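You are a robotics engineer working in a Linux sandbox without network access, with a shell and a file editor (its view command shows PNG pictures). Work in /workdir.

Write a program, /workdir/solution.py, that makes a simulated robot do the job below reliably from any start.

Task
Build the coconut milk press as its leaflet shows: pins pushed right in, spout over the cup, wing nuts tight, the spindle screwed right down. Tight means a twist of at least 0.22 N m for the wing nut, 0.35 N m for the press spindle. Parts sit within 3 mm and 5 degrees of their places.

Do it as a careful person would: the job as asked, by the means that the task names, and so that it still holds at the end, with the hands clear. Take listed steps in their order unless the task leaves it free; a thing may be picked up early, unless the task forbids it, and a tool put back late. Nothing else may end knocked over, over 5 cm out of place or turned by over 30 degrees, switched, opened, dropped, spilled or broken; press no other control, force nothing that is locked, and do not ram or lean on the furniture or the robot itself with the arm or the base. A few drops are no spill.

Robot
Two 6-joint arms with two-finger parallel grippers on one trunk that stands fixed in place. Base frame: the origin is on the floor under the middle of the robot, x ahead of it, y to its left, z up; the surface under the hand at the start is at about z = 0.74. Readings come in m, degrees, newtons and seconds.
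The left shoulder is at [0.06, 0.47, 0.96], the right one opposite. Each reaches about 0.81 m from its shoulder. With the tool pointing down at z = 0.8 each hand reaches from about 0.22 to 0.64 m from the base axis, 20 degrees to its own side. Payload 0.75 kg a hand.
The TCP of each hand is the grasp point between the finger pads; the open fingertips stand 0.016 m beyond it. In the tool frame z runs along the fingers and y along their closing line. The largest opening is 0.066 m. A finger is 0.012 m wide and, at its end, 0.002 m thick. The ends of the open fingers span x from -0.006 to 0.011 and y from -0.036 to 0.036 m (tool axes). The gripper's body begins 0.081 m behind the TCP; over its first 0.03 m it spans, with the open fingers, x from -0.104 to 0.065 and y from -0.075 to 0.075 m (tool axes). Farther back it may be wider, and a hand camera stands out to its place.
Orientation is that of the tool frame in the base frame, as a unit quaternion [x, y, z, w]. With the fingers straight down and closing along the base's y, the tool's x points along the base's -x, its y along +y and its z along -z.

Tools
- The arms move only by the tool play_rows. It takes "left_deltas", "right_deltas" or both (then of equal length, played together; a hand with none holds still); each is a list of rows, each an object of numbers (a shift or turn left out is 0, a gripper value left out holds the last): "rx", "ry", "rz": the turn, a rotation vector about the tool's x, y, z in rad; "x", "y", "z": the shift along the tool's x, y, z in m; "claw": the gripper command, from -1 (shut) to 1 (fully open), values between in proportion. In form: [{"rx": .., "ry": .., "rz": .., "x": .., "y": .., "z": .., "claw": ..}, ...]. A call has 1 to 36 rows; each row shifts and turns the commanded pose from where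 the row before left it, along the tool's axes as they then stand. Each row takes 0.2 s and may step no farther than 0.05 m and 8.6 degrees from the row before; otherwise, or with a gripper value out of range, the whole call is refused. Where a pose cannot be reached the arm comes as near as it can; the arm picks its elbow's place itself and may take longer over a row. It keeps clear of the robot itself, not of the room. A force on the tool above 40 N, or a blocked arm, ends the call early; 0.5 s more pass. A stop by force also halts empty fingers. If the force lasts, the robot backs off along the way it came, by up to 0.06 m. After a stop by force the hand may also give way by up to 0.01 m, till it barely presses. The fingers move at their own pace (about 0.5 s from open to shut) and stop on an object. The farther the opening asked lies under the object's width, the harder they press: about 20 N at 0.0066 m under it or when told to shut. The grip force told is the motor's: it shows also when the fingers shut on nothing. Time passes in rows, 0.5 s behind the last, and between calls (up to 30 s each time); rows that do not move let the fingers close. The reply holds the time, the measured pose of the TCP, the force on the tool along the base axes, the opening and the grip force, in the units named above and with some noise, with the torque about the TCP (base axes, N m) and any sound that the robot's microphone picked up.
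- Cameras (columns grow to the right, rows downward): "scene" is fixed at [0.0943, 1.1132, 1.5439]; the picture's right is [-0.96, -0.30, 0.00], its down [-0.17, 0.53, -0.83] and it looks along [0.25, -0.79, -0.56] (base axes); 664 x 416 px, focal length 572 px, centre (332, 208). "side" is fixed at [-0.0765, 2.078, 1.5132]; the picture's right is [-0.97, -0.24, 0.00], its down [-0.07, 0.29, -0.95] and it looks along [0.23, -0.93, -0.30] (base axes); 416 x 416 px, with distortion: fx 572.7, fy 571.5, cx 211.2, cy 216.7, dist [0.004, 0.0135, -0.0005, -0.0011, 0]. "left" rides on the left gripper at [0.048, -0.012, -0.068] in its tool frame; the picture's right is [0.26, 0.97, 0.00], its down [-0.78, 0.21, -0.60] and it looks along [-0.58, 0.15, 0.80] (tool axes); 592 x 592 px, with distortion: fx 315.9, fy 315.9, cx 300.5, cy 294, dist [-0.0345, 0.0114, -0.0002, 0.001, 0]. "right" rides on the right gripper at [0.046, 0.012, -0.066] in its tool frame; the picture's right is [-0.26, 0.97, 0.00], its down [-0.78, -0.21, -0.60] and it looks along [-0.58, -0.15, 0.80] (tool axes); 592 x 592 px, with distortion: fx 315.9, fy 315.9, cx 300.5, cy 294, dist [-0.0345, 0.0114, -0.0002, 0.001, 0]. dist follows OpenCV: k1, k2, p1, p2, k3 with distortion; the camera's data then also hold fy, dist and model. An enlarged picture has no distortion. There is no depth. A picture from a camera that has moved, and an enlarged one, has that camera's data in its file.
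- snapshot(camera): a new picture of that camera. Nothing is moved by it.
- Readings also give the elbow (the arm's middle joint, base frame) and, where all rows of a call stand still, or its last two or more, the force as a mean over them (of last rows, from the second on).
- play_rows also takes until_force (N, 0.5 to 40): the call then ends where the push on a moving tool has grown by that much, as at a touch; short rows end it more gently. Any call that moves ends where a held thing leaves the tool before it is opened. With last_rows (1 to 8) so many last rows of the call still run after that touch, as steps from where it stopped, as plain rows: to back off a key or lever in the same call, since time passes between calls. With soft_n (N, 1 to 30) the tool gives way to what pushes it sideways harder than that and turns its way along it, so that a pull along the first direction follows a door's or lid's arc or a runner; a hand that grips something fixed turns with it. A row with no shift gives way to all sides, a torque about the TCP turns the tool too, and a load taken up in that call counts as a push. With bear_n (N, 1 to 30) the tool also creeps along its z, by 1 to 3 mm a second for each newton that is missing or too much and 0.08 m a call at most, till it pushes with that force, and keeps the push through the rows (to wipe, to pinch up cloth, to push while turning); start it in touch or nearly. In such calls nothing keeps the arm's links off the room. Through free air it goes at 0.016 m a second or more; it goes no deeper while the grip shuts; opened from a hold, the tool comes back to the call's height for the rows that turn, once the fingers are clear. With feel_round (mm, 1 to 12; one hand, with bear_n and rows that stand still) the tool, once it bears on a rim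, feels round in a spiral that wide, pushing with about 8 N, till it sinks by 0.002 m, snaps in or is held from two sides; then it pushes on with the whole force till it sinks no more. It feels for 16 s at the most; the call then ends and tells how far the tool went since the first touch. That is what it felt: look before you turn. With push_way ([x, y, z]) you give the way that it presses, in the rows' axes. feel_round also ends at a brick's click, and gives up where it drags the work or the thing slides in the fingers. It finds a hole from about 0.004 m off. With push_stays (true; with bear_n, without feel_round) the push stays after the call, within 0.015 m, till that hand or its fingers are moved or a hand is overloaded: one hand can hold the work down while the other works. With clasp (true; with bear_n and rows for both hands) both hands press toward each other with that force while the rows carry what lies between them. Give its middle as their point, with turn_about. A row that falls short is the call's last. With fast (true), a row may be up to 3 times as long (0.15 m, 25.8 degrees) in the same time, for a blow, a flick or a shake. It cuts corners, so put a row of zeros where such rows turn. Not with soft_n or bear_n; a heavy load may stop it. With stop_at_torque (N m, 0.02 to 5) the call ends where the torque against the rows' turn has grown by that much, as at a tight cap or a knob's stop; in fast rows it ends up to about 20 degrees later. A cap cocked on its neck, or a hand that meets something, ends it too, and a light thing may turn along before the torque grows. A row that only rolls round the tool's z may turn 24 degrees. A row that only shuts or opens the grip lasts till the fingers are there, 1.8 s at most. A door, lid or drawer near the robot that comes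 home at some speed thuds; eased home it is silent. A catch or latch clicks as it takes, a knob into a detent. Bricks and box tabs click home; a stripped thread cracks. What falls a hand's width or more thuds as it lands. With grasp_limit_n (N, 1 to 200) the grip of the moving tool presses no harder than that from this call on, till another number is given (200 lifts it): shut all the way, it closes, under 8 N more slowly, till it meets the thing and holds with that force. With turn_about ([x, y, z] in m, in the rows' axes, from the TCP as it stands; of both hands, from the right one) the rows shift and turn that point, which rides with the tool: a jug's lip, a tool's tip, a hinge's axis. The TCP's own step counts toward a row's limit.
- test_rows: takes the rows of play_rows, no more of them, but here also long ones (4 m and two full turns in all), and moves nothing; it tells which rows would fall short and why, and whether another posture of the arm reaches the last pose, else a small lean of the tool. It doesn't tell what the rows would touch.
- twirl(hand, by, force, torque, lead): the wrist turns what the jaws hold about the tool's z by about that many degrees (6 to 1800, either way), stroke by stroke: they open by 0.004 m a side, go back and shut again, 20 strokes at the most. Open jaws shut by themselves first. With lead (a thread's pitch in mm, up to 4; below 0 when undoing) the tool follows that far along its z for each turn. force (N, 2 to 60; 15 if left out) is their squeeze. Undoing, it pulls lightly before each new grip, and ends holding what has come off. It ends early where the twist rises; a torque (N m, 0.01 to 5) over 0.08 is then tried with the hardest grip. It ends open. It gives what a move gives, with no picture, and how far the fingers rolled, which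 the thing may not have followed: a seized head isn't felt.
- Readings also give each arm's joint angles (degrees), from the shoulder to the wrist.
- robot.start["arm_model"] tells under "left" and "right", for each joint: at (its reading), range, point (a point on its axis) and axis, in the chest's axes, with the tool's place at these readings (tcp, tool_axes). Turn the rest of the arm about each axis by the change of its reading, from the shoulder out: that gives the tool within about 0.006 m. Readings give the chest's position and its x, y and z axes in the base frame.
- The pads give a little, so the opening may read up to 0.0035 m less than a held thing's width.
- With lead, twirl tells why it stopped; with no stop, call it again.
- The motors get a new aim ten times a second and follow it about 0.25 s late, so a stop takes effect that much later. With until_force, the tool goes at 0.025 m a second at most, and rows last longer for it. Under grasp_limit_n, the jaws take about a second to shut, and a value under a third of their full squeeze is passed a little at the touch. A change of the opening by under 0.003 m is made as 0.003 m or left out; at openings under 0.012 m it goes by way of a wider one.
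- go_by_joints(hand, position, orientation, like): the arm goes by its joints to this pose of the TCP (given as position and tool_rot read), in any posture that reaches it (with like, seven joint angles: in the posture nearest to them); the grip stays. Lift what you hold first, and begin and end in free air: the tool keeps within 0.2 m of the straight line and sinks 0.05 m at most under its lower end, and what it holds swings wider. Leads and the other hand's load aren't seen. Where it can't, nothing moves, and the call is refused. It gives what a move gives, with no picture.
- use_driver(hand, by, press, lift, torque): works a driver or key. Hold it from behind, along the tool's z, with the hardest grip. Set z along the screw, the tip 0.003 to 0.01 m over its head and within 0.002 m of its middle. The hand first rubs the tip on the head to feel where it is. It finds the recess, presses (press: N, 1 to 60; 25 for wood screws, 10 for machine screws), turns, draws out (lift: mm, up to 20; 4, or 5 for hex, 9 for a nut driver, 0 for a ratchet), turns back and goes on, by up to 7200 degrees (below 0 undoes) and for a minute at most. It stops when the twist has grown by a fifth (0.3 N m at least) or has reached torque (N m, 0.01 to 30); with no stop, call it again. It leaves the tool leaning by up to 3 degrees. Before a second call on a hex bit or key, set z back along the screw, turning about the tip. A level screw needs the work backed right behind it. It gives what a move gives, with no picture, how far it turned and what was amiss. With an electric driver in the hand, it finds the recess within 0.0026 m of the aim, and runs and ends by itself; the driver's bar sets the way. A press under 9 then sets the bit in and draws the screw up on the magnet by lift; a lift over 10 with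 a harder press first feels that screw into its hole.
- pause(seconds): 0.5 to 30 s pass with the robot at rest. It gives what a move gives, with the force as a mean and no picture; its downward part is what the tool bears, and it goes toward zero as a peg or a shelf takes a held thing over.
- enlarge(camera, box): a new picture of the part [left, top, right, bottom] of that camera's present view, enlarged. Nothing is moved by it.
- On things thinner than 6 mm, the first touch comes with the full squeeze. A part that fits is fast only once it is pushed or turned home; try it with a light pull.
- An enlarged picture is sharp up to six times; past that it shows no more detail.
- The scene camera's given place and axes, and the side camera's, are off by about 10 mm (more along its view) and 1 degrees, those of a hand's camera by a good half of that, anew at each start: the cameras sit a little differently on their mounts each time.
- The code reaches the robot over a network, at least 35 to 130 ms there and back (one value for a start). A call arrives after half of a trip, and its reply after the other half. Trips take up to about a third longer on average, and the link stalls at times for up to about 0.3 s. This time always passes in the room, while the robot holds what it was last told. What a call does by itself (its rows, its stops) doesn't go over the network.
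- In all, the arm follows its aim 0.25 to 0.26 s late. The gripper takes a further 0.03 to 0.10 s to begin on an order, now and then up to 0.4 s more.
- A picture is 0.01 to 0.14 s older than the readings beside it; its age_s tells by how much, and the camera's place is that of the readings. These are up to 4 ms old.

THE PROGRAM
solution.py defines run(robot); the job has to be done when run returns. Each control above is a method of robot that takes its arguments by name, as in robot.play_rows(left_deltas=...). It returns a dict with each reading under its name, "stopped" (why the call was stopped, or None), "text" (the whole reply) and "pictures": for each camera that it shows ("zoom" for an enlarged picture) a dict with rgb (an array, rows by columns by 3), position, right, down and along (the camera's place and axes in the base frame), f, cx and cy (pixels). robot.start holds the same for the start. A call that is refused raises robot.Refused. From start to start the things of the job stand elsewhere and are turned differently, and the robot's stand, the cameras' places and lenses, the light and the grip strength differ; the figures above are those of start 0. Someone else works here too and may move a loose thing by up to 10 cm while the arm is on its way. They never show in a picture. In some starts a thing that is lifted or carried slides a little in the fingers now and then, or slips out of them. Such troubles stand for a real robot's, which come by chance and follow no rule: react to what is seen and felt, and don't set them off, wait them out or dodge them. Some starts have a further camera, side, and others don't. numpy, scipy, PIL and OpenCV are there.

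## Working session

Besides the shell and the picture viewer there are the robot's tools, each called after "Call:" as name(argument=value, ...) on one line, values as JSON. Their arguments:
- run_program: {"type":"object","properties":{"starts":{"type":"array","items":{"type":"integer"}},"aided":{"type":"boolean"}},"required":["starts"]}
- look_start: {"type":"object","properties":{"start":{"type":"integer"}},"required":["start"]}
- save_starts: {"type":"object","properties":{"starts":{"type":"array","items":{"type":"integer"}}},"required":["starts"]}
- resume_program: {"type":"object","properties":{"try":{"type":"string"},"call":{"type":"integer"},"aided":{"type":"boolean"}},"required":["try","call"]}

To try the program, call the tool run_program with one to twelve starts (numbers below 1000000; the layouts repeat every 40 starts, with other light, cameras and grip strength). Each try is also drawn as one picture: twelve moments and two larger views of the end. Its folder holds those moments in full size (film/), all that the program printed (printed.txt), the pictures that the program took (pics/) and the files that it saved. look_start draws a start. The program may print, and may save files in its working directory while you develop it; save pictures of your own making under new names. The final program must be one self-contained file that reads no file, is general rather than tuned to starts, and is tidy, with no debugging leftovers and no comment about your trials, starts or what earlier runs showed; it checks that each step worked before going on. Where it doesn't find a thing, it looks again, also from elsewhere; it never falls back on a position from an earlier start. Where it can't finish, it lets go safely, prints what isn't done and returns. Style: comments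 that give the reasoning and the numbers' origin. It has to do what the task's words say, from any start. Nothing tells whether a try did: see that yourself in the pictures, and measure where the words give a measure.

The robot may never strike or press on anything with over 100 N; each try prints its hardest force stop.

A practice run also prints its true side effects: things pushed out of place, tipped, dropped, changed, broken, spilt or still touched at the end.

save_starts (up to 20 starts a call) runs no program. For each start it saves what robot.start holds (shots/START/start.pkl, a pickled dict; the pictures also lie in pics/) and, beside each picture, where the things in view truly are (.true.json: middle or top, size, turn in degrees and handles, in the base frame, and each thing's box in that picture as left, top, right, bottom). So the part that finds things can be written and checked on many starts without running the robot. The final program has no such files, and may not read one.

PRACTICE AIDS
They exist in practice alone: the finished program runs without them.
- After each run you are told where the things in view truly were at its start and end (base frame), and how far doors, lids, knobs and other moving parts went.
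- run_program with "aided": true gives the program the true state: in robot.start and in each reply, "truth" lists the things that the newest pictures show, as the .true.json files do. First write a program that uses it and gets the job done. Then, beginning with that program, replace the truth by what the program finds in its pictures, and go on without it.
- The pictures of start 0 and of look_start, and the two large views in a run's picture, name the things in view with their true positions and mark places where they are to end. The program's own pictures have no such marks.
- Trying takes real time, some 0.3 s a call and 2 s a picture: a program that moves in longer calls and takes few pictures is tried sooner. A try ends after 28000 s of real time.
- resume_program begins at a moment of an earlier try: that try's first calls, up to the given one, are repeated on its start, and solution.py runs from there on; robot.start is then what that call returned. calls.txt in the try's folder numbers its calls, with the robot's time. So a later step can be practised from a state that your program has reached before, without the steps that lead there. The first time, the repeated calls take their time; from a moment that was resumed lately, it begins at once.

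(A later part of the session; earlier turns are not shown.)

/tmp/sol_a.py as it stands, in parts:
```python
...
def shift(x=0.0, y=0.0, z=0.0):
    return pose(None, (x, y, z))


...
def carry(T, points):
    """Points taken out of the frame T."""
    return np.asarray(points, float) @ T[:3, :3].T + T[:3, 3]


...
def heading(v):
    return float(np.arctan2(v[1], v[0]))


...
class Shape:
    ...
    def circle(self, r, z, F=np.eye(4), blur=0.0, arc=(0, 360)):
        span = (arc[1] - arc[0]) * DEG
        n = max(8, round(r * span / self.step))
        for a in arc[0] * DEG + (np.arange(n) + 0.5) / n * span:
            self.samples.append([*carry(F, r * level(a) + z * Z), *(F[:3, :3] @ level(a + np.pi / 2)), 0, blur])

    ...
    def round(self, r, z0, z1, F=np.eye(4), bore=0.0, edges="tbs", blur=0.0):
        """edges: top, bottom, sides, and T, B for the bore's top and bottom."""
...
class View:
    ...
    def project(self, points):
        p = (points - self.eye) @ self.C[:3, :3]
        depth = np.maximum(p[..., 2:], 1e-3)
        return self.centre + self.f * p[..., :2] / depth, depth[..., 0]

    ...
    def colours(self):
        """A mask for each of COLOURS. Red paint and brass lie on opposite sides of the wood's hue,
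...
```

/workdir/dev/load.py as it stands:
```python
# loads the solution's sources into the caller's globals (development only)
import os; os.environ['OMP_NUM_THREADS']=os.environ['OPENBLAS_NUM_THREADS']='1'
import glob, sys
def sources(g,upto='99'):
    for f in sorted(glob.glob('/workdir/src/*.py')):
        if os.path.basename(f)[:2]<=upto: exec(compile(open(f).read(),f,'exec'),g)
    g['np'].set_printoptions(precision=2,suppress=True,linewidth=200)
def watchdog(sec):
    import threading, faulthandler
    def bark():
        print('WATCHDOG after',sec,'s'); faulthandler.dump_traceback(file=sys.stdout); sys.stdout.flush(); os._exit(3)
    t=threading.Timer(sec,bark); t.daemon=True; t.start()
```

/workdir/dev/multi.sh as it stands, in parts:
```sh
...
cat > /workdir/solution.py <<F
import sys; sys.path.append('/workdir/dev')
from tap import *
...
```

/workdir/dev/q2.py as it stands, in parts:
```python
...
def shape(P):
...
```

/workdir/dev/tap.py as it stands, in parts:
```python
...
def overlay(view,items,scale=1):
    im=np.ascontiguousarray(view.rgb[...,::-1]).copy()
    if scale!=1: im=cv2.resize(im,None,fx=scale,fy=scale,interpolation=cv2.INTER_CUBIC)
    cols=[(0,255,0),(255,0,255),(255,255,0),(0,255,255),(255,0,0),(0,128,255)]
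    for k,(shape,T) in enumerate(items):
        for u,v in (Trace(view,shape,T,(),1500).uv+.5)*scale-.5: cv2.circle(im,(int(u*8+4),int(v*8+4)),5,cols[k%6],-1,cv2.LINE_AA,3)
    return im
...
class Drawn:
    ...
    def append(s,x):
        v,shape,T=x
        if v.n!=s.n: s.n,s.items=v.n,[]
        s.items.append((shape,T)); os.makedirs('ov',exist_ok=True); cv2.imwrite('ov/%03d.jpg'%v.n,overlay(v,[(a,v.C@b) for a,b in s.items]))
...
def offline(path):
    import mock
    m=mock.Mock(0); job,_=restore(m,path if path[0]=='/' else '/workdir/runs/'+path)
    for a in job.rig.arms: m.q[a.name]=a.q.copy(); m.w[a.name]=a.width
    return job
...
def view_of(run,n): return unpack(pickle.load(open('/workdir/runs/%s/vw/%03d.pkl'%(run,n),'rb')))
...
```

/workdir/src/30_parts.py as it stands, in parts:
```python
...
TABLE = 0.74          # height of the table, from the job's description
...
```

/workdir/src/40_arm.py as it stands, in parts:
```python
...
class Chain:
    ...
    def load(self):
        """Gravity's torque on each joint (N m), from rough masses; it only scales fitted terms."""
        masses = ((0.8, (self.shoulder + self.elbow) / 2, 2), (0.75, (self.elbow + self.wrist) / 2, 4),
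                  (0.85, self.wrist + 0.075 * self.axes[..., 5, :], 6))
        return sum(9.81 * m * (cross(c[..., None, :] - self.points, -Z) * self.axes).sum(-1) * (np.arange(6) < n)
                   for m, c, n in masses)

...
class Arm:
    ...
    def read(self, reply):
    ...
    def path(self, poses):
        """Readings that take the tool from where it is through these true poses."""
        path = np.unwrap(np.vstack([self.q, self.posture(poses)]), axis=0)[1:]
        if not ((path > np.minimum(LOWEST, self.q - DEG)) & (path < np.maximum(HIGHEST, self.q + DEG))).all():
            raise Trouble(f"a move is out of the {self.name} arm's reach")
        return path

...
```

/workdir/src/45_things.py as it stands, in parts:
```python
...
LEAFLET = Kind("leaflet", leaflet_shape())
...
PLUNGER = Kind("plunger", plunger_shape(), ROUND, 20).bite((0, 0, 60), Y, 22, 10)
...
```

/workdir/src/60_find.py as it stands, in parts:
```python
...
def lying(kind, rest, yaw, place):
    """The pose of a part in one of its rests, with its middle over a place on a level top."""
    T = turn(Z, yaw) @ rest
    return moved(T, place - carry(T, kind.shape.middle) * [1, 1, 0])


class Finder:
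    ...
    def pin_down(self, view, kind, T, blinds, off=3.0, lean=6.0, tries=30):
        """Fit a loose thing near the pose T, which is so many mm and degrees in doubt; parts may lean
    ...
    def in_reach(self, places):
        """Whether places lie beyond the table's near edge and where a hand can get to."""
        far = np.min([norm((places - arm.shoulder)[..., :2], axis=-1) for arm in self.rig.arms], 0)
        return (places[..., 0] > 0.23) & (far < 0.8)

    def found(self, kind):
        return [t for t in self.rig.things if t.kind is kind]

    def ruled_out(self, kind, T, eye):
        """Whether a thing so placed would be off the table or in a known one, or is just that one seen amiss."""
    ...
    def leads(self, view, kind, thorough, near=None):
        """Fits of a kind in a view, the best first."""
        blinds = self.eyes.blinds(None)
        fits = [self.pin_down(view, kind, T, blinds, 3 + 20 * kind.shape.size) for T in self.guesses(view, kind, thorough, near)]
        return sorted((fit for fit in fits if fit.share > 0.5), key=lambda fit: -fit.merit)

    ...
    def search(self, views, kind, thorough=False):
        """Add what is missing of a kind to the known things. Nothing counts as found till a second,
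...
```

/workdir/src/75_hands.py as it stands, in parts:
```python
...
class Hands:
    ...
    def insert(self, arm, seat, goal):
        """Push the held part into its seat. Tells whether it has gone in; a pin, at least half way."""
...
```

```bash
cd /workdir; cat src/90_job.py; cat src/70_plan.py
```

```text
# ---------------------------------------------------------------- the job

# The leaflet's steps in their order; before them the base is brought within reach.
STEPS = ("cup", "left post", "right post", "left pin", "right pin", "pan", "basket", "plunger", "crosshead",
         "left nut", "right nut", "spindle")
PATIENCE = 3 * 3600  # s of real time; well short of the 28000 s at which a run is cut off


class Stuck(Exception):
    """The job can't be finished."""


class Job:
    def __init__(self, robot):
        self.rig = Rig(robot)
        self.eyes = Eyes(self.rig)
        self.finder = Finder(self.rig, self.eyes)
        self.planner = Planner(self.rig)
        self.hands = Hands(self.rig, self.eyes, self.finder)
        self.done = []
        self.deadline = time.monotonic() + PATIENCE

    def part(self, name):
        """The part that sits in the seat of this name."""
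        return next((t for t in self.rig.things if t.seat == name), None)

    def seat(self, name):
        """The leaflet's places, each told from the parts that are there before it."""
        base, side = self.finder.base, 1 if name.startswith("left") else -1
        post = self.part(name.split()[0] + " post")

        def on(thing, x, y, z, turned_by=np.eye(4)):
            return lambda: thing.T @ shift(x * MM, y * MM, z * MM) @ turned_by

        if name == "cup":
            return Seat(name, CUP, on(base, CUP_X, 0, PLATE), [base], 4)
        if name.endswith("post"):
            return Seat(name, POST, on(base, 0, side * POST_Y, PLATE), [base], SOCKET_TOP - PLATE)
        if name.endswith("pin"):
            return Seat(name, PIN, on(base, -SOCKET_X, side * POST_Y, PIN_Z, ALONG_X), [base], 31.2, 24, (0, 0, 31.2), Z, 0.04, force=25)
        if name == "pan":
            return Seat(name, PAN, on(base, 0, 0, RECESS_Z), [base], 8.7, radius=0.09)
        if name == "basket":
            return Seat(name, BASKET, on(self.part("pan"), 0, 0, PAN_FLOOR), [self.part("pan")], 6.5, radius=0.07)
        if name == "plunger":
            return Seat(name, PLUNGER, on(self.part("basket"), 0, 0, 0), [self.part("basket")], 65, radius=0.06)
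        if name == "crosshead":
            posts = [self.part("left post"), self.part("right post")]

            def across():
                left, right = (carry(p.T, (SHOULDER_Z + 20) * MM * Z) for p in posts)
                return frame(base.T[:3, 2], left - right, (left + right) / 2) @ shift(z=-20 * MM)

            return Seat(name, CROSSHEAD, across, posts, STUD_TOP - SHOULDER_Z, radius=0.105, wriggle=3.5)
        crosshead = self.part("crosshead")
        # A nut slides 3.5 mm onto its stud before the thread begins, the spindle 27 mm into its boss.
        if name.endswith("nut"):
            return Seat(name, NUT, on(post, 0, 0, STUD_TOP - 3.5), [post, crosshead], 3.5, 24, radius=0.035, wriggle=2.5, travel=8.5)
        return Seat(name, SPINDLE, on(crosshead, 0, 0, -1), [crosshead], 27, 24, travel=13.4)

    def put_aside(self, arm, T):
        """Put the held part down at the pose T, and see how it has come to lie."""
        thing = arm.held
        self.hands.put_down(arm, T)
        self.rig.things.remove(thing)
        try:
            fit = self.finder.close_up(thing.kind, thing.T)
        finally:
            self.rig.things.append(thing)
        print('   put down %.2f' % fit.merit, change(thing.T, fit.T) / np.repeat([MM, DEG], 3))
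        if fit.merit < LIKELY:
            raise Lost(thing)
        thing.T = fit.T

    def tow(self):
        tower = Tower(self.rig, self.hands, self.planner)
        for _ in range(7):
            if arm := self.holder():
                self.put_aside(arm, self.planner.aside(arm))
            arm, bite, poses, near = tower.choose()
            print('tow', tower.awkwardness(self.finder.base.T), arm and (arm.name, bite.centre, poses[-1][:2, 3], tower.awkwardness(poses[-1]), [t.name for t in near]))
            if not arm:
                return
            if near:
                plan = tower.clearing(near[0], poses)
                if not plan.arm:
                    tower.fixed.append(near[0])
                    continue
                self.hands.take(plan)
                self.put_aside(plan.arm, plan.end)
            else:
                tower.pull(arm, bite, poses)
                self.finder.relocate(arm)

    def holder(self):
        return next((arm for arm in self.rig.arms if arm.held), None)

    def fetch(self, seat):
        """Get a part for a seat into a hand that can put it in. Gives the arm and the part's pose there."""
        planner = self.planner
        for _ in range(4):
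            if arm := self.holder():
                end = planner.onward(arm, planner.target(arm.held, seat)) if arm.held.kind is seat.kind else None
                if end is not None and not arm.bite.rough and arm.bite.penalty < 1.5:
                    return arm, end
                self.put_aside(arm, planner.aside(arm))
            if all(t.seat for t in self.finder.found(seat.kind)):
                self.finder.find([seat.kind])
            loose = [t for t in self.finder.found(seat.kind) if not t.seat]
            if not loose:
                raise Stuck(f"no loose {seat.kind.name} is to be seen")
            # One that went in only part of the way comes first.
            out = -seat.inward * (seat.depth + 0.014) * (seat.kind not in (PIN, *THREADS))
            again = [planner.move(Spot(self.rig, t, t.T @ t.kind.symmetries, out), planner.target(t, seat)) for t in loose if t.anchor]
            t0 = time.time()
            plan, final = (again[0], True) if again and again[0].arm else planner.toward(seat, loose)
            print(seat.name, 'plan %.2f' % plan.cost, final, plan.arm and (plan.arm.name, plan.bite.centre / MM, plan.bite.width, round(angle(plan.start[:3, :3] @ plan.bite.G[:3, 2], -Z) / DEG), round(angle(plan.end[:3, :3] @ plan.bite.G[:3, 2], -Z) / DEG), plan.end[:3, 3]), '%.1fs' % (time.time() - t0))
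            if not plan.arm:  # perhaps it lies otherwise than it seemed
                raise Lost(loose[0])
            self.hands.take(plan)
            if final:
                return plan.arm, plan.end
            plan.arm.held.detours += 1
            self.put_aside(plan.arm, plan.end)
        raise Trouble(f"the {seat.kind.name} doesn't come to lie within reach")

    def square_up(self):
        """Each measurement leaves some of the arm's error in the things. So start from how they must
        be: the base flat on the table, and the parts that guide others in the middle of their play."""
        base = self.finder.base
        base.T = pose(rot(heading(base.T[:3, 0]) * Z), (*base.T[:2, 3], TABLE))
        for name in self.done:
            thing, seat = self.part(name), self.seat(name)
            thing.attach(base)
            if thing.kind in (POST, PAN, BASKET, CROSSHEAD):
                thing.T = seat.place() @ seat.variant(thing.T)

    def step(self, name):
        self.square_up()
        seat = self.seat(name)
        if not self.part(name):
            arm, end = self.fetch(seat)
            thing = arm.held
            self.hands.fit(arm, seat, end)
            thing.seat = name
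            self.hands.leave(arm, self.finder.base)
        thing = self.part(name)
        tight = not seat.travel or Fork(self.hands, thing, seat).drive()
        if not (tight and any(self.hands.inspect(thing, seat) for _ in range(2))):  # a second look, before it is taken again
            if not (seat.travel and seat.entered(thing, seat.depth + 3 * MM)):  # well on its thread, it is just driven again
                thing.seat = None
            raise Trouble(f"the {thing.name} doesn't sit right")
        self.done.append(name)

    def recover(self, trouble, thorough):
        """Get the hands free, and find out where things are now; if thorough, the base too."""
        rig, base = self.rig, self.finder.base
        lost = [trouble.thing] if isinstance(trouble, Lost) else []
        for arm in rig.arms:
            if arm.held and arm.width < 0.8 * MM:  # the fingers have shut on nothing
                lost.append(arm.held)
                arm.held.attach(None)
                arm.held = None
            elif arm.tried:  # next time, holds unlike this one come first
                for bite in arm.tried[0].bites:
                    bite.penalty += (0.3 if lost else 0.8) * (norm(change(bite.G, arm.tried[1].G)[3:]) < 25 * DEG)
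            arm.tried = arm.held and arm.tried
            with contextlib.suppress(HeldBack):
                self.hands.back_off(arm)
        if thorough and base and base not in lost:
            lost.insert(0, base)
        # From their rests the arms are in neither each other's way nor a camera's.
        rig.park_all([arm for arm in rig.arms if not arm.held])
        if arm := self.holder():
            try:
                self.hands.check_hold(arm)
            except Trouble:
                self.put_aside(arm, self.planner.aside(arm))
        if lost:
            rig.park_all(rig.arms)
        for thing in lost:
            self.finder.find_again(thing)

    def insist(self, action, *arguments, tries=14):
        """Try something till it works, recovering after each mishap. When they mount up, the base
        may have been moved unnoticed."""
        trouble = None
        for count in range(tries):
            if time.monotonic() > self.deadline:
                raise Stuck("time is up")
            try:
                if trouble:
                    self.recover(trouble, count % 4 == 3)
                return action(*arguments)
            except (Trouble, ValueError) as caught:  # a picture with too little in it can upset a fit
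                trouble = caught
                print('!!', __import__('traceback').format_exc(limit=-3) if not isinstance(caught, Trouble) else '')
                print(f"Trouble: {trouble}.")
        raise Stuck(trouble)

    def build(self):
        self.insist(self.finder.survey, tries=3)
        with contextlib.suppress(Stuck):  # the arms may reach the base where it is, if awkwardly
            self.insist(self.tow, tries=4)
        for name in STEPS:
            self.insist(self.step, name)

    def clear_hands(self):
        """Put down what is still held, and take both arms out of the way."""
        for arm in self.rig.arms:
            with contextlib.suppress(Trouble):
                self.hands.back_off(arm)
                if arm.held:
                    self.hands.put_down(arm, self.planner.aside(arm))
        self.rig.park_all(self.rig.arms)


def finish(job):
    try:
        job.build()
    except Stuck as reason:
        print(f"Giving up: {reason}.")
    finally:
        job.clear_hands()
    undone = [name for name in STEPS if name not in job.done]
    print(f"Not done: {', '.join(undone)}." if undone else "The press is built.")


def run(robot):
    finish(Job(robot))


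# ---------------------------------------------------------------- choosing holds

HOVER = 0.045  # the open hand waits this far behind a hold, where its camera sees the part
TWIST = 60 * DEG  # a nut is turned so far before it is let go: twice what it takes to catch


class Seat:
    """A place in the press. place() gives the part's pose there, and any of so many turns about
    its z will do. It goes in along 'way', with its point 'tip' first (part's frame, mm), for the
    last 'depth' mm. The guides are the things that it has to meet; it stays with the first.
    It is pushed with 'force' (N) at most, and wriggled in circles of 'wriggle' mm if it sticks.
    From there a part with a thread is screwed down by 'travel' mm."""

    def __init__(self, name, kind, place, guides, depth, turns=None, tip=(0, 0, 0), way=-Z, radius=0.05,
                 force=6.0, wriggle=1.0, travel=0.0):
        self.name, self.kind, self.place, self.guides = name, kind, place, guides
        self.depth, self.tip, self.way, self.radius = depth * MM, np.array(tip) * MM, way, radius
        self.force, self.wriggle, self.travel = force, wriggle * MM, travel * MM
        self.turns = kind.symmetries if turns is None else np.array([turn(Z, 2 * np.pi * k / turns) for k in range(turns)])

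    @property
    def inward(self):
        return self.place()[:3, :3] @ self.way

    def variant(self, T):
        """The allowed turn that comes nearest to the pose T."""
        return min(self.turns, key=lambda S: norm(change(self.place() @ S, T)[3:]))

    def short(self, thing):
        """How far a part still has to go."""
        return (carry(self.place(), self.tip) - carry(thing.T, self.tip)) @ self.inward

    def entered(self, thing, depth):
        """Whether a part is in line with its seat, and has gone in by so much."""
        beside = norm(cross(change(thing.T, self.place(), self.tip)[:3], self.inward))
        return beside < 4 * MM and self.short(thing) < self.depth - depth


class Spot:
    """Poses of a part (n, 4, 4) at which a hand is to take or leave it, with the way that the part
    comes out from there. Tells what each bite costs there, for either arm."""

    def __init__(self, rig, thing, poses, out=0.03 * Z, seat=None):
        self.rig, self.thing, self.poses, self.out = rig, thing, poses, out
        self.twist = TWIST if seat and seat.kind is NUT else 0.0
        self.push = seat.inward if seat and seat.kind is PIN else 0 * Z
        self.bites = [bite for bite in thing.kind.bites if not (seat and bite.rough)]

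    def stations(self, G):
        """The tool's poses on the way to and from the holds G: with the part, then without."""
        turned_on = [around(G, self.poses[0][:3, 3], -Z * a) for a in np.linspace(0, self.twist, 4)[1:] if a]
        last = turned_on[-1] if turned_on else G
        return np.stack([moved(G, self.out), G, *turned_on, last @ shift(z=-0.4 * HOVER), last @ shift(z=-HOVER)], -3)

    def bounds(self, arm, grips):
        """The cost of reach alone, for each pose (rows) and grip (columns)."""
        q = arm.posture(self.stations(self.poses[:, None] @ grips), rough=True)
        jumps = np.nan_to_num(np.abs(np.diff(q, axis=-2))).max((-1, -2)) > np.pi  # past a joint's stop
        # The first joint is soft: on a lever of 0.45 m it gives 20 N, on one of 0.6 m only 12 N.
        weak = (max(abs(cross(self.poses[0][:3, 3] - arm.shoulder, self.push)[2]) - 0.42, 0) / 0.07) ** 2
        return np.where(jumps, np.inf, strain(q).max(-1) + 0.15 * np.nan_to_num(np.abs(q[..., 1, 3])) + weak)

    def best(self, arm, grip, opening, bounds):
        """The least whole cost of a grip, and the pose that it belongs to."""
        order = [i for i in np.argsort(bounds)[:8] if np.isfinite(bounds[i])]
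        if not order:
            return np.inf, None
        T = self.stations(self.poses[order] @ grip)
        balls = np.concatenate([arm.chain(arm.posture(T, rough=True)).balls(), placed(T, hand_balls(opening))], -2)
        stout = balls[0, 0, :, 3] > 14 * MM  # the hand's body needs more room than its fingers
        fingers, body = (self.rig.room(balls[:, :, part], skip=[self.thing]).min(1) for part in (~stout, stout))
        tight = 2 * np.clip(1 - fingers / (9 * MM), 0, 1) ** 2 + 2 * np.clip(1 - body / (18 * MM), 0, 1) ** 2
        tight += 4 * (fingers < 0.5 * MM)  # the soft arm lets a finger graze, but that is the last resort
        cost = np.where((fingers > -2 * MM) & (body > 2 * MM), bounds[order] + tight, np.inf)
        return cost.min(), self.poses[order[cost.argmin()]] if np.isfinite(cost.min()) else None


class Plan:
    """Take a part from a Spot, where it has the pose 'start', with this arm and bite, and leave it at 'end'."""

    def __init__(self, cost, source=None, arm=None, bite=None, start=None, end=None):
        self.cost, self.source, self.arm, self.bite, self.start, self.end = cost, source, arm, bite, start, end


def cheapest(plans):
    return min(plans, key=lambda plan: plan.cost)


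class Planner:
    def __init__(self, rig):
        self.rig = rig
        self.random = np.random.default_rng(0)

    def source(self, thing, T=None):
        """Where a part is taken from. One that stands in a hole comes out along its axis."""
        T, out = thing.T if T is None else T, 0.03 * Z
        corners = carry(T, thing.shape.corners)
        gap = (corners[:, 2] - self.rig.top(corners, 3 * MM)).min()
        if -7 * MM < gap < 4 * MM:  # it does lie on that top; the gap is an error of the look
            T = moved(T, -gap * Z)
        if thing.kind in (POST, SPINDLE, PLUNGER) and T[2, 2] > 0.9:
            sunk = self.rig.room(placed(T, np.array([[0, 0, z, 0] for z in np.arange(5, 70, 5) * MM])), skip=[thing])
            out = T[:3, 2] * (0.075 if sunk < 0.015 else 0.03)
        return Spot(self.rig, thing, T @ thing.kind.symmetries, out)

    def target(self, thing, seat):
        return Spot(self.rig, thing, seat.place() @ seat.turns, -seat.inward * (seat.depth + 0.014), seat)

    def move(self, source, target, arms=None, bites=None, limit=np.inf):
        """The cheapest way to take a part from one Spot to another in one hold."""
        bites = bites or target.bites
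        grips, penalties = np.array([b.G for b in bites]), np.array([b.penalty for b in bites])
        plan = Plan(limit)
        for arm in arms or self.rig.arms:
            here, there = source.bounds(arm, grips), target.bounds(arm, grips)
            least = here.min(0) + there.min(0) + penalties
            for i in np.argsort(least):
                if least[i] >= plan.cost:
                    break
                first, start = source.best(arm, grips[i], bites[i].opening, here[:, i])
                if first + there[:, i].min() + penalties[i] < plan.cost:
                    second, end = target.best(arm, grips[i], bites[i].opening, there[:, i])
                    if first + second + penalties[i] < plan.cost:
                        plan = Plan(first + second + penalties[i], source, arm, bites[i], start, end)
        return plan

    def onward(self, arm, spot, extra=0.0):
        """The best of a Spot's poses for the part that an arm holds already; None if none will do."""
        grip = inv(arm.held.local)
        return spot.best(arm, grip, arm.bite.opening, spot.bounds(arm, grip[None])[:, 0] + extra)[1]

    def aside(self, arm):
        """A pose in which a held part can be put down: one that it rests in, or else as it hangs."""
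        thing = arm.held
        hanging = pose(thing.T[:3, :3])
        for rests in (None, [moved(hanging, -carry(hanging, thing.shape.corners)[:, 2].min() * Z)]):
            poses = np.array([T @ S for T, S in zip(self.free_places(thing, rests=rests), itertools.cycle(thing.kind.symmetries))])
            if len(poses):
                extra = norm(poses[:, :3, 3] - thing.T[:3, 3], axis=1) + (poses @ inv(thing.local))[:, 2, 2]
                if (T := self.onward(arm, Spot(self.rig, thing, poses), extra)) is not None:
                    return T
        raise Trouble(f"there is no room to put the {thing.name} down")

    def usable(self, spot, most=40):
        """For each arm, the best bites that work at a Spot, and what they cost."""
        usable = {}
        for arm in self.rig.arms:
            bounds = spot.bounds(arm, np.array([b.G for b in spot.bites]))
            costs = [spot.best(arm, b.G, b.opening, bounds[:, i])[0] + b.penalty for i, b in enumerate(spot.bites)]
            usable[arm] = [(costs[i], spot.bites[i]) for i in np.argsort(costs)[:most] if np.isfinite(costs[i])]
        return usable

    def free_places(self, thing, keep_off=None, rests=None):
        """Poses in which a part can be put down: flat on one top, and well clear of the rest.
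        The table is sure to be there only between the boards' outer edges."""
        rig, kind = self.rig, thing.kind
        corners = np.vstack([carry(t.T, t.shape.corners) for t in rig.things if t.kind in TOPS])
        heights = np.array([carry(rest, kind.weight)[2] for rest in kind.rests])
        if not rests:
            rests = kind.rests[:1] if kind.stands and kind is not POST else [r for r, h in zip(kind.rests, heights) if h < 1.1 * heights.min()]
        # Every other place is drawn from the middle, where both arms reach.
        places = self.random.uniform(corners.min(0), corners.max(0), (int(2500 + 120000 * thing.shape.size), 3))
        places[::2, :2] = self.random.normal((0.38, 0), (0.08, 0.17), places[::2, :2].shape)
        places[:, 2] = rig.top(places)
        poses = np.array([lying(kind, rests[i % len(rests)], self.random.uniform(0, 2 * np.pi), p) for i, p in enumerate(places)])
        balls = placed(poses, kind.balls[:40])
        rim = balls[..., None, :3] + (balls[..., None, 3:] + 0.01) * np.array([X, Y, -X, -Y])
        flat = (rig.top(rim) == places[:, None, None, 2]) & ((rim > corners.min(0)) & (rim < corners.max(0)))[..., :2].all(-1)
        flat = flat.all((1, 2))
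        poses = poses[flat][rig.room(balls[flat] + [0, 0, 0.021, 0.018], skip=[thing]) > 0]
        return [T for T in poses if not (keep_off and keep_off(T[:3, 3]))][:500]

    def detour(self, source, target=None, keep_off=None, near=None):
        """Where no one hold will do: the cheapest way to put the part down so that it can be taken
        anew to the target. With no target any easy place will do, best one near a point or the part."""
        thing = source.thing
        near = (target or source).poses[0][:3, 3] if near is None else near
        ends = [self.usable(spot) for spot in (source, target) if spot]
        rated = []
        for T in self.free_places(thing, keep_off):
            spot = self.source(thing, T)
            costs = [min([np.min(spot.bounds(arm, np.array([b.G for _, b in usable])).min(0) + [c for c, _ in usable])
                          for arm, usable in end.items() if usable], default=np.inf) for end in ends]
            rated.append((sum(costs) + norm(T[:3, 3] - thing.T[:3, 3]) + 2 * norm(T[:3, 3] - near), spot))
        best = Plan(np.inf)
        for least, spot in sorted(rated, key=lambda r: r[0])[:25]:
            if least < best.cost + 0.5:
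                plan = self.move(source, spot, bites=[b for usable in ends[0].values() for _, b in usable])
                if plan.arm and target:
                    plan.cost += self.move(spot, target, bites=[b for usable in ends[1].values() for _, b in usable]).cost
                elif plan.arm:
                    plan.cost += 3 * norm(plan.end[:3, 3] - near)
                best = cheapest([best, plan])
        return best

    def toward(self, seat, things):
        """The next move that brings one of these parts toward a seat, and whether it ends there.
        With each detour that a part has made already, another has to promise more."""
        sources = [self.source(thing) for thing in things]
        direct = cheapest(self.move(source, self.target(source.thing, seat)) for source in sources)
        gain = 1.5 + 2 * max(thing.detours for thing in things)
        if direct.cost > gain + 1.5:
            detour = cheapest(self.detour(source, self.target(source.thing, seat)) for source in sources)
            if detour.cost + gain < direct.cost:
                return detour, False
        if direct.arm:
            return direct, True
        return cheapest(self.detour(source, near=np.array([0.35, 0, TABLE])) for source in sources), False
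```

```bash
cd /workdir; export OMP_NUM_THREADS=1 OPENBLAS_NUM_THREADS=1; cat > /tmp/a.py <<'E'
import sys,glob; sys.path.insert(0,'/workdir/dev')
from tap import *
np.set_printoptions(precision=1,suppress=True,linewidth=150)
P=np.array([0.762,0.365,0.777]); ims=[]
for n in list(range(12,38))+list(range(126,148)):
    v=view_of('043_start44',n); uv,d=v.project(P)
    if (uv>0).all() and (uv<v.limit).all():
        im=v.rgb[...,::-1].copy(); cv2.circle(im,tuple(int(x) for x in uv),int(.06*v.f/d),(0,255,0),1); cv2.putText(im,str(n),(5,25),0,1,(0,0,255),2); ims.append(cv2.resize(im,(400,400))); print(n,v.eye/MM)
ims=ims[:6]; ims+=[0*ims[0]]*(-len(ims)%3)
cv2.imwrite('/workdir/v/r3.png',np.vstack([np.hstack(ims[i:i+3]) for i in range(0,len(ims),3)]))
E
python /tmp/a.py; grep -n "LEAFLET\b" src/45_things.py src/30_parts.py | head
```

```text
29 [ 528.4  512.4 1223. ]
126 [ 406.8  432.1 1225.3]
130 [ 529.2  514.5 1228.2]
141 [ 399.1  643.7 1131.8]
src/45_things.py:79:LEAFLET = Kind("leaflet", leaflet_shape())
src/45_things.py:108:FIXTURES = (FRAME_BOARD, BASKET_BOARD, LEAFLET)
```

View /workdir/v/r3.png

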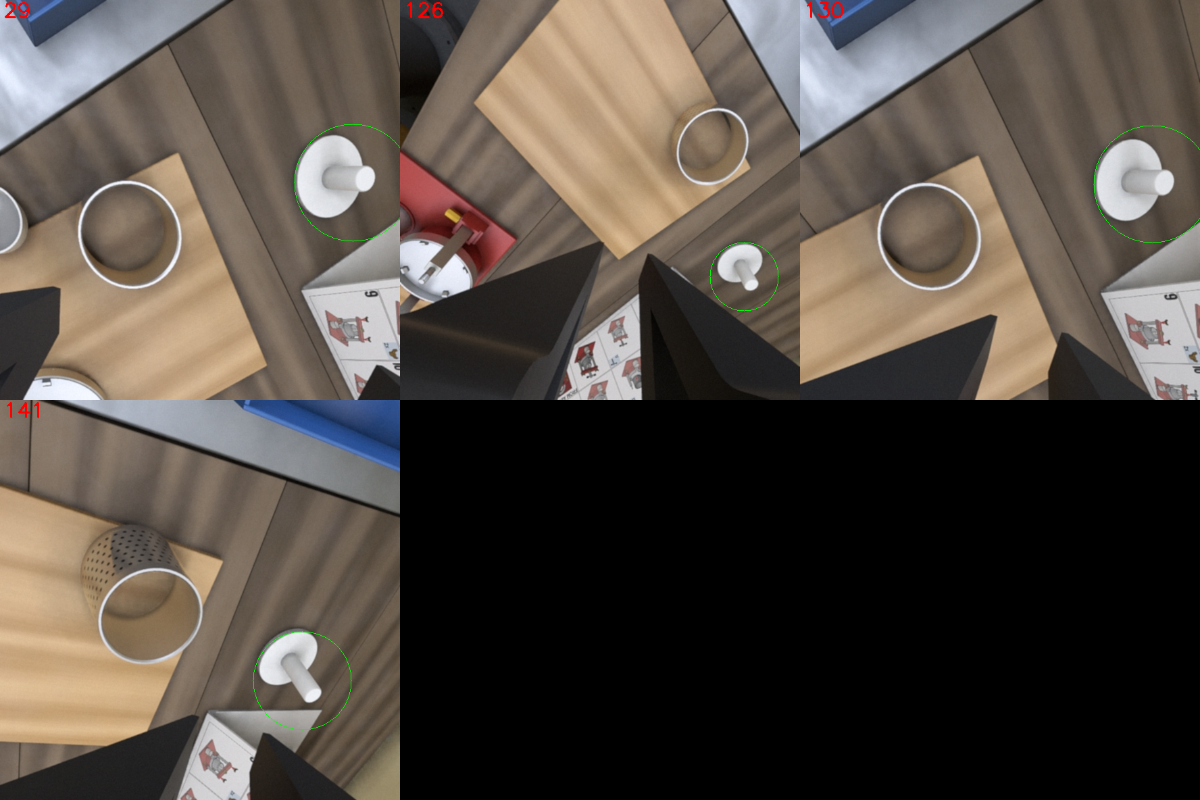

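```bash
cd /workdir; export OMP_NUM_THREADS=1 OPENBLAS_NUM_THREADS=1; grep -n "def leaflet_shape" -A14 src/30_parts.py; sed -n 60,156p src/45_things.py; cat > /tmp/a.py <<'E'
import sys,glob; sys.path.insert(0,'/workdir/dev')
from tap import *
np.set_printoptions(precision=1,suppress=True,linewidth=150)
job=offline('043_start44/ck_survey.pkl'); F=job.finder
job.rig.things.remove(F.found(PLUNGER)[0])
v=view_of('043_start44',29); P=np.array([0.762,0.365,TABLE])
T=lying(PLUNGER,np.eye(4),0,P)
print(F.ruled_out(PLUNGER,T,v.eye),F.in_reach(P))
L=F.found(LEAFLET)[0]; print(carry(L.T,L.shape.corners)/MM)
for th in (False,True): print([(round(f.merit,2),carry(f.T,PLUNGER.shape.middle)/MM) for f in F.leads(v,PLUNGER,th)[:4]])
print([(round(f.merit,2),carry(f.T,PLUNGER.shape.middle)/MM) for f in F.leads(v,PLUNGER,False,P)[:4]])
cv2.imwrite('/workdir/v/r4.png',overlay(v,[(L.shape,L.T),(PLUNGER.shape,T)]))
E
python /tmp/a.py
```

```text
119:def leaflet_shape():
120-    """A folded card that stands like a roof; its x points away from the reader."""
121-    s = Shape(8)
122-    s.hull([[x, y, z] for y in (-210, 210) for x, z in ((-96, 0), (96, 0), (42, 265))])
123-    corners = np.array([[-96, -210, 0], [-96, 210, 0], [42, 210, 265], [42, -210, 265]])
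124-    for a, b in zip(corners, np.roll(corners, -1, 0)):
125-        s.line(a, b, blur=1)
126-    return s.finish()
127-
128-
129-def crosshead_shape():
130-    s = Shape(2.5)
131-    s.prism(rectangle(-17, 17, -96, 96), 0, 16)
132-    s.round(16, 16, 26, bore=9.9, edges="tbsT")
133-    for y in (POST_Y, -POST_Y):
            stands = (hull.equations @ [*foot, 1]).max() < 0.02 * MM
            if stands and all((self.symmetries[:, :3, :3] @ -R[2, :3] @ down).max() < np.cos(12 * DEG) for R in rests):
                R = swing(down, -Z) if down[2] < 0.999 else rot(np.pi * X)
                rests.append(pose(R, -R @ foot))
        return rests


ROUND = 24  # a round part is tried at so many turns

BASE = Kind("base", base_shape())
for _a in np.arange(0, 360, 30) * DEG:
    BASE.bite(41.2 * level(_a) + 54 * Z, level(_a), 21.5, 2, penalty=0.5, floor=RECESS_Z)
for _a in np.arange(120, 241, 30) * DEG:
    BASE.bite(30.5 * level(_a) + (CUP_X, 0, 20), level(_a), 3, 1, penalty=ROUGH, floor=PLATE)
for _y in (POST_Y, -POST_Y):
    BASE.bite((1.85, _y, 34), X, 36.3, 7)
BOARD_PAINT = [(x, y, 8) for x in range(-135, 136, 45) for y in range(-110, 111, 44)]
FRAME_BOARD = Kind("frame board", board_shape(True), colour="wood", paint=BOARD_PAINT)
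BASKET_BOARD = Kind("basket board", board_shape(False), 2, colour="wood", paint=BOARD_PAINT)
LEAFLET = Kind("leaflet", leaflet_shape())
# The cup is thin plastic, so it gets less than half of the full squeeze.
CUP = Kind("cup", cup_shape(), ROUND, 15, squeeze=8).bite((0, 0, 26), Y, 54, 9)
PAN = Kind("pan", pan_shape(), 1, 12, play=(0.6, (0.4, 0.4, 2)))
for _a in np.arange(-150, 151, 15) * DEG:
    PAN.bite(58.5 * level(_a) + 24 * Z, level(_a), 3, 7, room=5)
SPOUT = Kind("spout", with_spout(Shape(2)).finish())
BASKET = Kind("basket", basket_shape(), ROUND, 32).bite((0, 41.5, 54), Y, 2, 10, room=8)
PLUNGER = Kind("plunger", plunger_shape(), ROUND, 20).bite((0, 0, 60), Y, 22, 10)
POST = Kind("post", post_shape(), 2, 75, 2, clarity=0.9, play=((1, 1, 0.4), (1, 1, 1.5)))
for _closing in (X, Y):  # the lower the hold, the less a knock on the foot swings the post
    POST.bite((0, 0, 85), _closing, 16, 9).bite((0, 0, 115), _closing, 16, 9, penalty=0.4)
PIN = Kind("pin", pin_shape(), 8, -6, 2, False, colour="brass", paint=[(0, 0, z) for z in (-16, -12, -8, -4)])
PIN.bite((0, 0, -13), Y, 14.3, 3).bite((0, 0, -13), Y, 14.3, 1.5, room=3.5, penalty=0.9)
PIN.bite((0, 0, 5.9), Z, 50.6, 2, room=5, penalty=ROUGH)
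CROSSHEAD = Kind("crosshead", crosshead_shape(), 2, 9, colour="red",
                 paint=[(x, y, 12) for x in (-8, 8) for y in (-90, -65, -40, 40, 65, 90)], play=((2, 2, 0.5), (0.3, 0.3, 1.2)))
CROSSHEAD.bite((0, 0, 9), X, 34, 5)
NUT = Kind("wing nut", nut_shape(), 2, 9, 2, False, colour="brass",
           paint=[(s * x, s * y, z) for s in (1, -1) for x, y, z in ((14, 0, 15), (6.5, 0, 6), (0, 6.5, 6))])
NUT.bite((0, 0, 7.5), Y, 17.8, 4, room=5).bite((0, 0, 19), X, 41.5, 4)
NUT.bite((0, 0, 6.65), Z, 13.3, 0, room=4, penalty=ROUGH).bite((0, 0, 2), X, 18.1, 2, room=4, penalty=ROUGH)
NUT.rests.insert(1, shift(z=8.9 * MM) @ turn(X, np.pi / 2))  # its hub has flats, so it also lies level
SPINDLE = Kind("spindle", spindle_shape(), 2, 58, stands=False, clarity=0.78, colour="black",
               paint=[(0, s * y, 77) for s in (1, -1) for y in (37, 42, 47)])
SPINDLE.bite((0, 0, 50), Y, 24, 6).bite((0, 0, 60), X, 24, 8)
SPINDLE.bite((0, 22.5, 77), Z, 13, 3, room=4, penalty=ROUGH).bite((0, 40, 77), Z, 15.8, 3, room=5, penalty=2 * ROUGH)
for _a in np.array([60, 75, 90, 105, 120]) * DEG:
    SPINDLE.bite((0, 0, 55), level(_a), 24, 2.5, room=4, penalty=0.7)
FIXTURES = (FRAME_BOARD, BASKET_BOARD, LEAFLET)
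PARTS = (PAN, CROSSHEAD, POST, BASKET, PLUNGER, CUP, SPINDLE, PIN, NUT)
# The level tops that parts can lie on: two corners and the height.
TOPS = {kind: (np.array([-0.15, -0.125]), np.array([0.15, 0.125]), BOARD) for kind in (FRAME_BOARD, BASKET_BOARD)}
TOPS[BASE] = np.array([-0.129, -0.101]), np.array([0.065, 0.101]), PLATE * MM
# Where parts may stand in the frame board's holders.
HOLDERS = {POST: [[shift(100 * MM, y * MM, BOARD)] for y in (85, 25)],
           SPINDLE: [[shift(85 * MM, -60 * MM, 9.6 * MM) @ turn(Z, a * DEG) for a in range(0, 180, 12)]]}


class Thing:
    """A thing in the room. Its pose 'local' is relative to its anchor: the arm that holds it, the
    thing that it sits in, or none."""

    def __init__(self, kind, T):
        self.kind, self.shape, self.name = kind, kind.shape, kind.name
        self.anchor, self.local = None, T
        self.seat = None  # the name of its place in the press, once it is there
        self.detours = 0  # how often it has been put down to be taken anew

    @property
    def T(self):
        return self.local if self.anchor is None else self.anchor.T @ self.local

    @T.setter
    def T(self, T):
        self.local = T if self.anchor is None else inv(self.anchor.T) @ T

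    @property
    def middle(self):
        return carry(self.T, self.shape.middle)

    def attach(self, anchor):
        T = self.T
        self.anchor = anchor
        self.T = T


class Lost(Trouble):
    """A thing isn't where it was thought to be."""

    def __init__(self, thing):
        super().__init__(f"the {thing.name} isn't where it was seen")
        self.thing = thing


def obstacle(name, *box):
    """A box (mm, base frame) to keep out of."""
    return Thing(Kind(name, box_shape(*box)), np.eye(4))
True True
[[ 679.71  -13.99  740.  ]
 [ 871.68  -10.38  740.  ]
 [ 817.69  -11.4  1005.  ]
 [ 671.82  405.94  740.  ]
 [ 863.79  409.54  740.  ]
 [ 809.8   408.53 1005.  ]]
[(np.float64(0.34), array([544.12, 451.16, 790.03])), (np.float64(0.31), array([544.01, 442.99, 792.8 ]))]
[(np.float64(0.78), array([541.78, 446.55, 790.47])), (np.float64(0.78), array([541.76, 446.51, 790.44])), (np.float64(0.31), array([544.01, 442.99, 792.8 ])), (np.float64(0.25), array([639.96, 253.14, 766.14]))]
[]
```

```bash
cd /workdir; export OMP_NUM_THREADS=1 OPENBLAS_NUM_THREADS=1; cat tr.py; cat > /tmp/a.py <<'E'
import sys,glob,json; sys.path.insert(0,'/workdir/dev')
from tap import *
np.set_printoptions(precision=0,suppress=True,linewidth=150)
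def tl(s):
    for f in glob.glob('/workdir/shots/%d/pics/*.true.json'%s):
        d=json.load(open(f)); d=d if isinstance(d,list) else d.get('things',d)
        for t in d:
            if 'leaflet' in t['name']: return t
ims=[]
for run in sorted(glob.glob('/workdir/runs/04[03]_start*')):
    run=run.split('/')[-1]; s=int(run.split('start')[1])%40
    job=offline(run+'/ck_survey.pkl'); L=job.finder.found(LEAFLET); t=tl(s)
    print(run,L and L[0].middle/MM, L and round(heading(L[0].T[:3,0])/DEG), t and (t['centre'],t['size'],t.get('yaw')))
    if s in (4,8,1): ims.append(cv2.resize(overlay(view_of(run,12),[(L[0].shape,L[0].T)]),(400,400)))
cv2.imwrite('/workdir/v/r4.png',np.hstack(ims))
E
python /tmp/a.py
```

```text
import json,glob,pickle,numpy as np
def truth(s):
    out=[]
    for f in sorted(glob.glob(f'/workdir/shots/{s}/pics/*.true.json')):
        for t in json.load(open(f))['things']:
            if not any(o['name']==t['name'] and o['centre']==t['centre'] for o in out): out.append(t)
    return out
def start(s): return pickle.load(open(f'/workdir/shots/{s}/start.pkl','rb'))
040_start32 [784.98 109.3  872.5 ] 1 ([0.788, 0.104, 0.873], [0.42, 0.193, 0.265], -89.0)
040_start33 [820.42  79.67 872.5 ] -1 None
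040_start34 [834.33 109.81 872.5 ] -14 None
040_start35 [765.76  84.61 872.5 ] -1 None
040_start36 [771.6  -58.98 872.5 ] -10 None
040_start37 [779.19  15.08 872.5 ] -4 ([0.777, 0.017, 0.873], [0.42, 0.193, 0.265], -94.0)
040_start38 [850.91  83.44 872.5 ] 5 None
040_start39 [794.63  -0.82 872.5 ] -2 None
040_start65 [808.93  28.93 872.5 ] -13 None
040_start70 [814.57  42.64 872.5 ] 7 None
043_start40 [812.92  98.72 872.5 ] -5 None
043_start41 [813.67   3.08 872.5 ] -13 None
043_start42 [775.83  -8.24 872.5 ] -1 None
043_start43 [ 951.97 -780.6   872.5 ] 0 None
043_start44 [771.75 197.78 872.5 ] 1 None
043_start45 [804.08 -78.8  872.5 ] 3 None
043_start46 [799.43  82.48 872.5 ] 5 None
043_start47 [757.62  44.27 872.5 ] 0 ([0.756, 0.053, 0.873], [0.42, 0.193, 0.265], -90.0)
043_start48 [830.5   -3.21 872.5 ] 2 None
043_start49 [793.06  37.15 872.5 ] 5 None
```

View /workdir/v/r4.png

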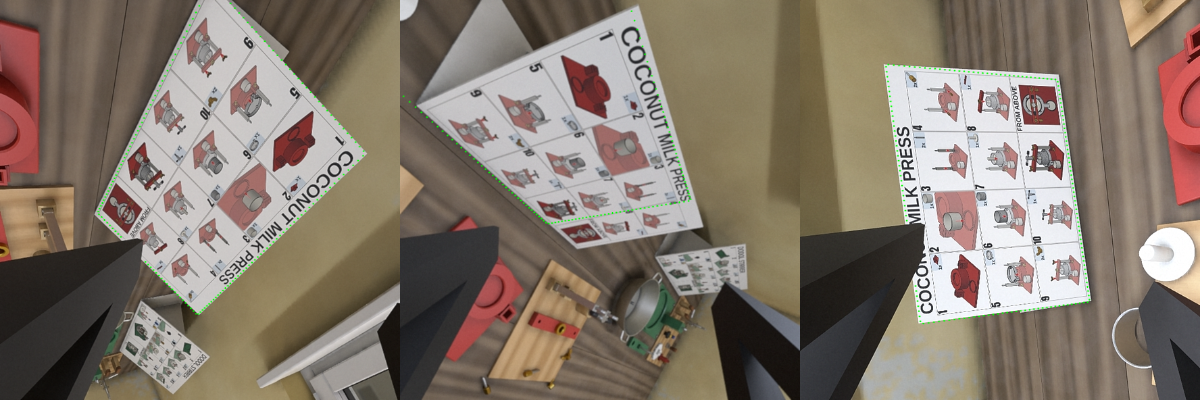

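```bash
cd /workdir; export OMP_NUM_THREADS=1 OPENBLAS_NUM_THREADS=1; cat > /tmp/a.py <<'E'
import sys,glob,json; sys.path.insert(0,'/workdir/dev')
from tap import *
np.set_printoptions(precision=0,suppress=True,linewidth=150)
ims=[]
for run in sorted(glob.glob('/workdir/runs/04[03]_start*')):
    run=run.split('/')[-1]; s=int(run.split('start')[1])%40
    job=offline(run+'/ck_survey.pkl'); F=job.finder; L=F.found(LEAFLET); job.rig.things.remove(L[0])
    lines=open('/workdir/runs/%s/log.txt'%run).read(); 
    import re
    n=int(re.search(r'v(\d+) close frame',lines).group(1))-3
    v=view_of(run,n)
    fits=F.leads(v,LEAFLET,False)
    more=[F.pin_down(v,LEAFLET,f.T@shift(y=d),[],15,tries=100) for f in fits[:2] for d in (-.2,-.1,0,.1,.2)]
    fits=sorted(fits+more,key=lambda f:-f.merit*f.share)
    seen=[];out=[]
    for f in fits:
        m=carry(f.T,LEAFLET.shape.middle)
        if all(norm(m-p)>.02 for p in seen): seen.append(m); out.append('%.2f/%.2f %s'%(f.merit,f.share,m[:2]/MM))
    print(run,n,out[:3])
    if s in (3,4,5): ims.append(cv2.resize(overlay(v,[(LEAFLET.shape,fits[0].T)]),(400,400)))
cv2.imwrite('/workdir/v/r5.png',np.hstack(ims))
E
python /tmp/a.py
```

```text
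040_start32 12 ['0.79/1.00 [784.96 109.31]', '0.64/0.87 [783.67 221.73]', '0.53/0.95 [785.05  28.07]']
040_start33 12 ['0.80/1.00 [820.46  79.65]', '0.75/0.76 [809.75 -31.43]', '0.62/0.87 [831.51 186.88]']
040_start34 13 ['0.79/0.93 [800.82   6.91]', '0.87/0.66 [824.34 112.1 ]', '0.48/0.92 [778.98 -74.14]']
040_start35 12 ['0.81/0.91 [764.11 -29.44]', '0.55/1.00 [ 758.92 -236.45]', '0.62/0.88 [764.05  -5.84]']
040_start36 12 ['0.78/1.00 [794.7   49.97]', '0.60/1.00 [810.98 160.56]', '0.78/0.72 [771.62 -58.97]']
040_start37 12 ['0.82/0.84 [779.18  15.11]', '0.62/0.85 [787.25 121.32]', '0.55/0.81 [761.87 -63.66]']
040_start38 12 ['0.82/0.88 [850.9   83.39]', '0.79/0.64 [841.27 189.19]', '0.47/0.88 [858.26   1.74]']
040_start39 12 ['0.85/0.90 [794.55  -0.74]', '0.63/0.88 [799.5  110.68]', '0.56/0.81 [790.5  -81.86]']
040_start65 12 ['0.90/0.75 [799.72  37.63]', '0.61/1.00 [ 960.49 -758.39]', '0.60/1.00 [775.6  -70.98]']
040_start70 12 ['0.80/0.93 [814.59  42.64]', '0.52/0.93 [801.52 153.78]', '0.62/0.67 [ 837.46 -163.05]']
043_start40 12 ['0.87/0.93 [812.92  98.72]', '0.72/0.76 [814.79 213.22]', '0.53/0.94 [ 788.52 -112.41]']
043_start41 12 ['0.89/0.92 [813.62   3.11]', '0.70/1.00 [ 953.36 -766.56]', '0.64/0.89 [786.78 -70.38]']
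043_start42 12 ['0.78/0.93 [775.8   -8.24]', '0.54/0.92 [777.31 102.67]', '0.68/0.69 [768.69 -89.82]']
043_start43 12 ['0.85/1.00 [ 951.97 -780.6 ]', '0.76/1.00 [818.31   6.67]', '0.64/1.00 [ 976.62 -844.76]']
043_start44 12 ['0.60/1.00 [777.42  76.9 ]', '0.65/0.91 [773.01 110.62]', '0.56/1.00 [775.64   0.08]']
043_start45 12 ['0.81/0.95 [804.08 -78.8 ]', '0.54/0.95 [789.15  34.6 ]', '0.67/0.70 [ 798.65 -158.12]']
043_start46 12 ['0.86/1.00 [799.52  82.5 ]', '0.66/0.86 [780.53 195.12]', '0.50/1.00 [797.17   2.76]']
043_start47 12 ['0.88/0.92 [757.78  44.41]', '0.68/0.90 [747.88 -63.63]', '0.84/0.65 [749.31 156.61]']
043_start48 12 ['0.83/0.93 [830.5   -3.21]', '0.60/0.83 [ 825.47 -112.99]', '0.49/0.93 [823.24  98.99]']
043_start49 12 ['0.86/0.75 [793.06  37.06]', '0.76/0.77 [809.86  21.67]', '0.63/0.86 [ 967.02 -778.2 ]']
```

View /workdir/v/r5.png

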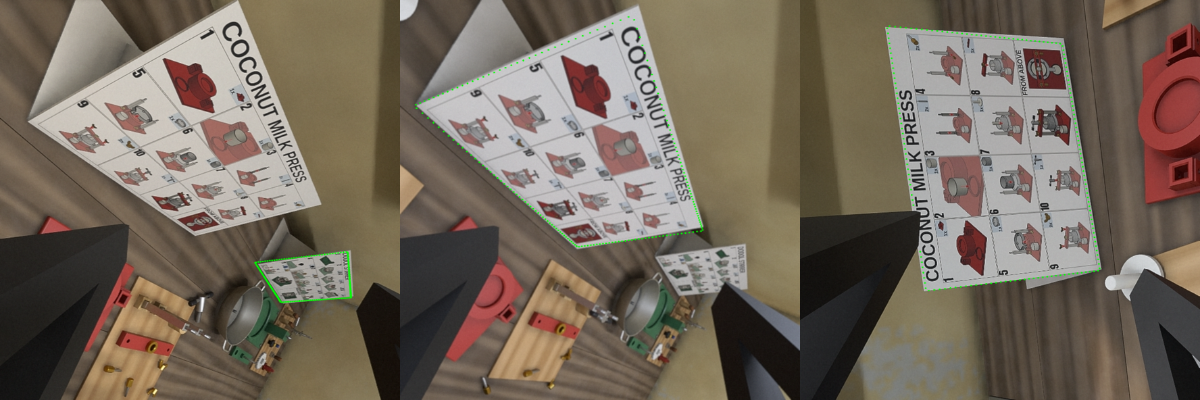

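```bash
cd /workdir; export OMP_NUM_THREADS=1 OPENBLAS_NUM_THREADS=1; cat > /tmp/a.py <<'E'
import sys,glob,json; sys.path.insert(0,'/workdir/dev')
from tap import *
ims=[]
for run in ['043_start46','040_start32']:
    job=offline(run+'/ck_survey.pkl'); L=job.finder.found(LEAFLET)[0]; v=view_of(run,12)
    y,z=np.meshgrid(np.arange(210,-210,-1.),np.arange(265,0,-1.))
    P=np.stack([-96+138*z/265,y,z],-1)*MM
    uv=v.project(carry(L.T,P.reshape(-1,3)))[0].reshape(265,420,2).astype(np.float32)
    im=cv2.remap(v.rgb[...,::-1].copy(),uv,None,cv2.INTER_LINEAR); red=cv2.remap(v.colours()['red'].astype(np.uint8)*255,uv,None,0)
    ims.append(np.hstack([im,np.dstack([red]*3)]))
cv2.imwrite('/workdir/v/r6.png',np.vstack(ims))
E
python /tmp/a.py
```

```text
(no output)
```

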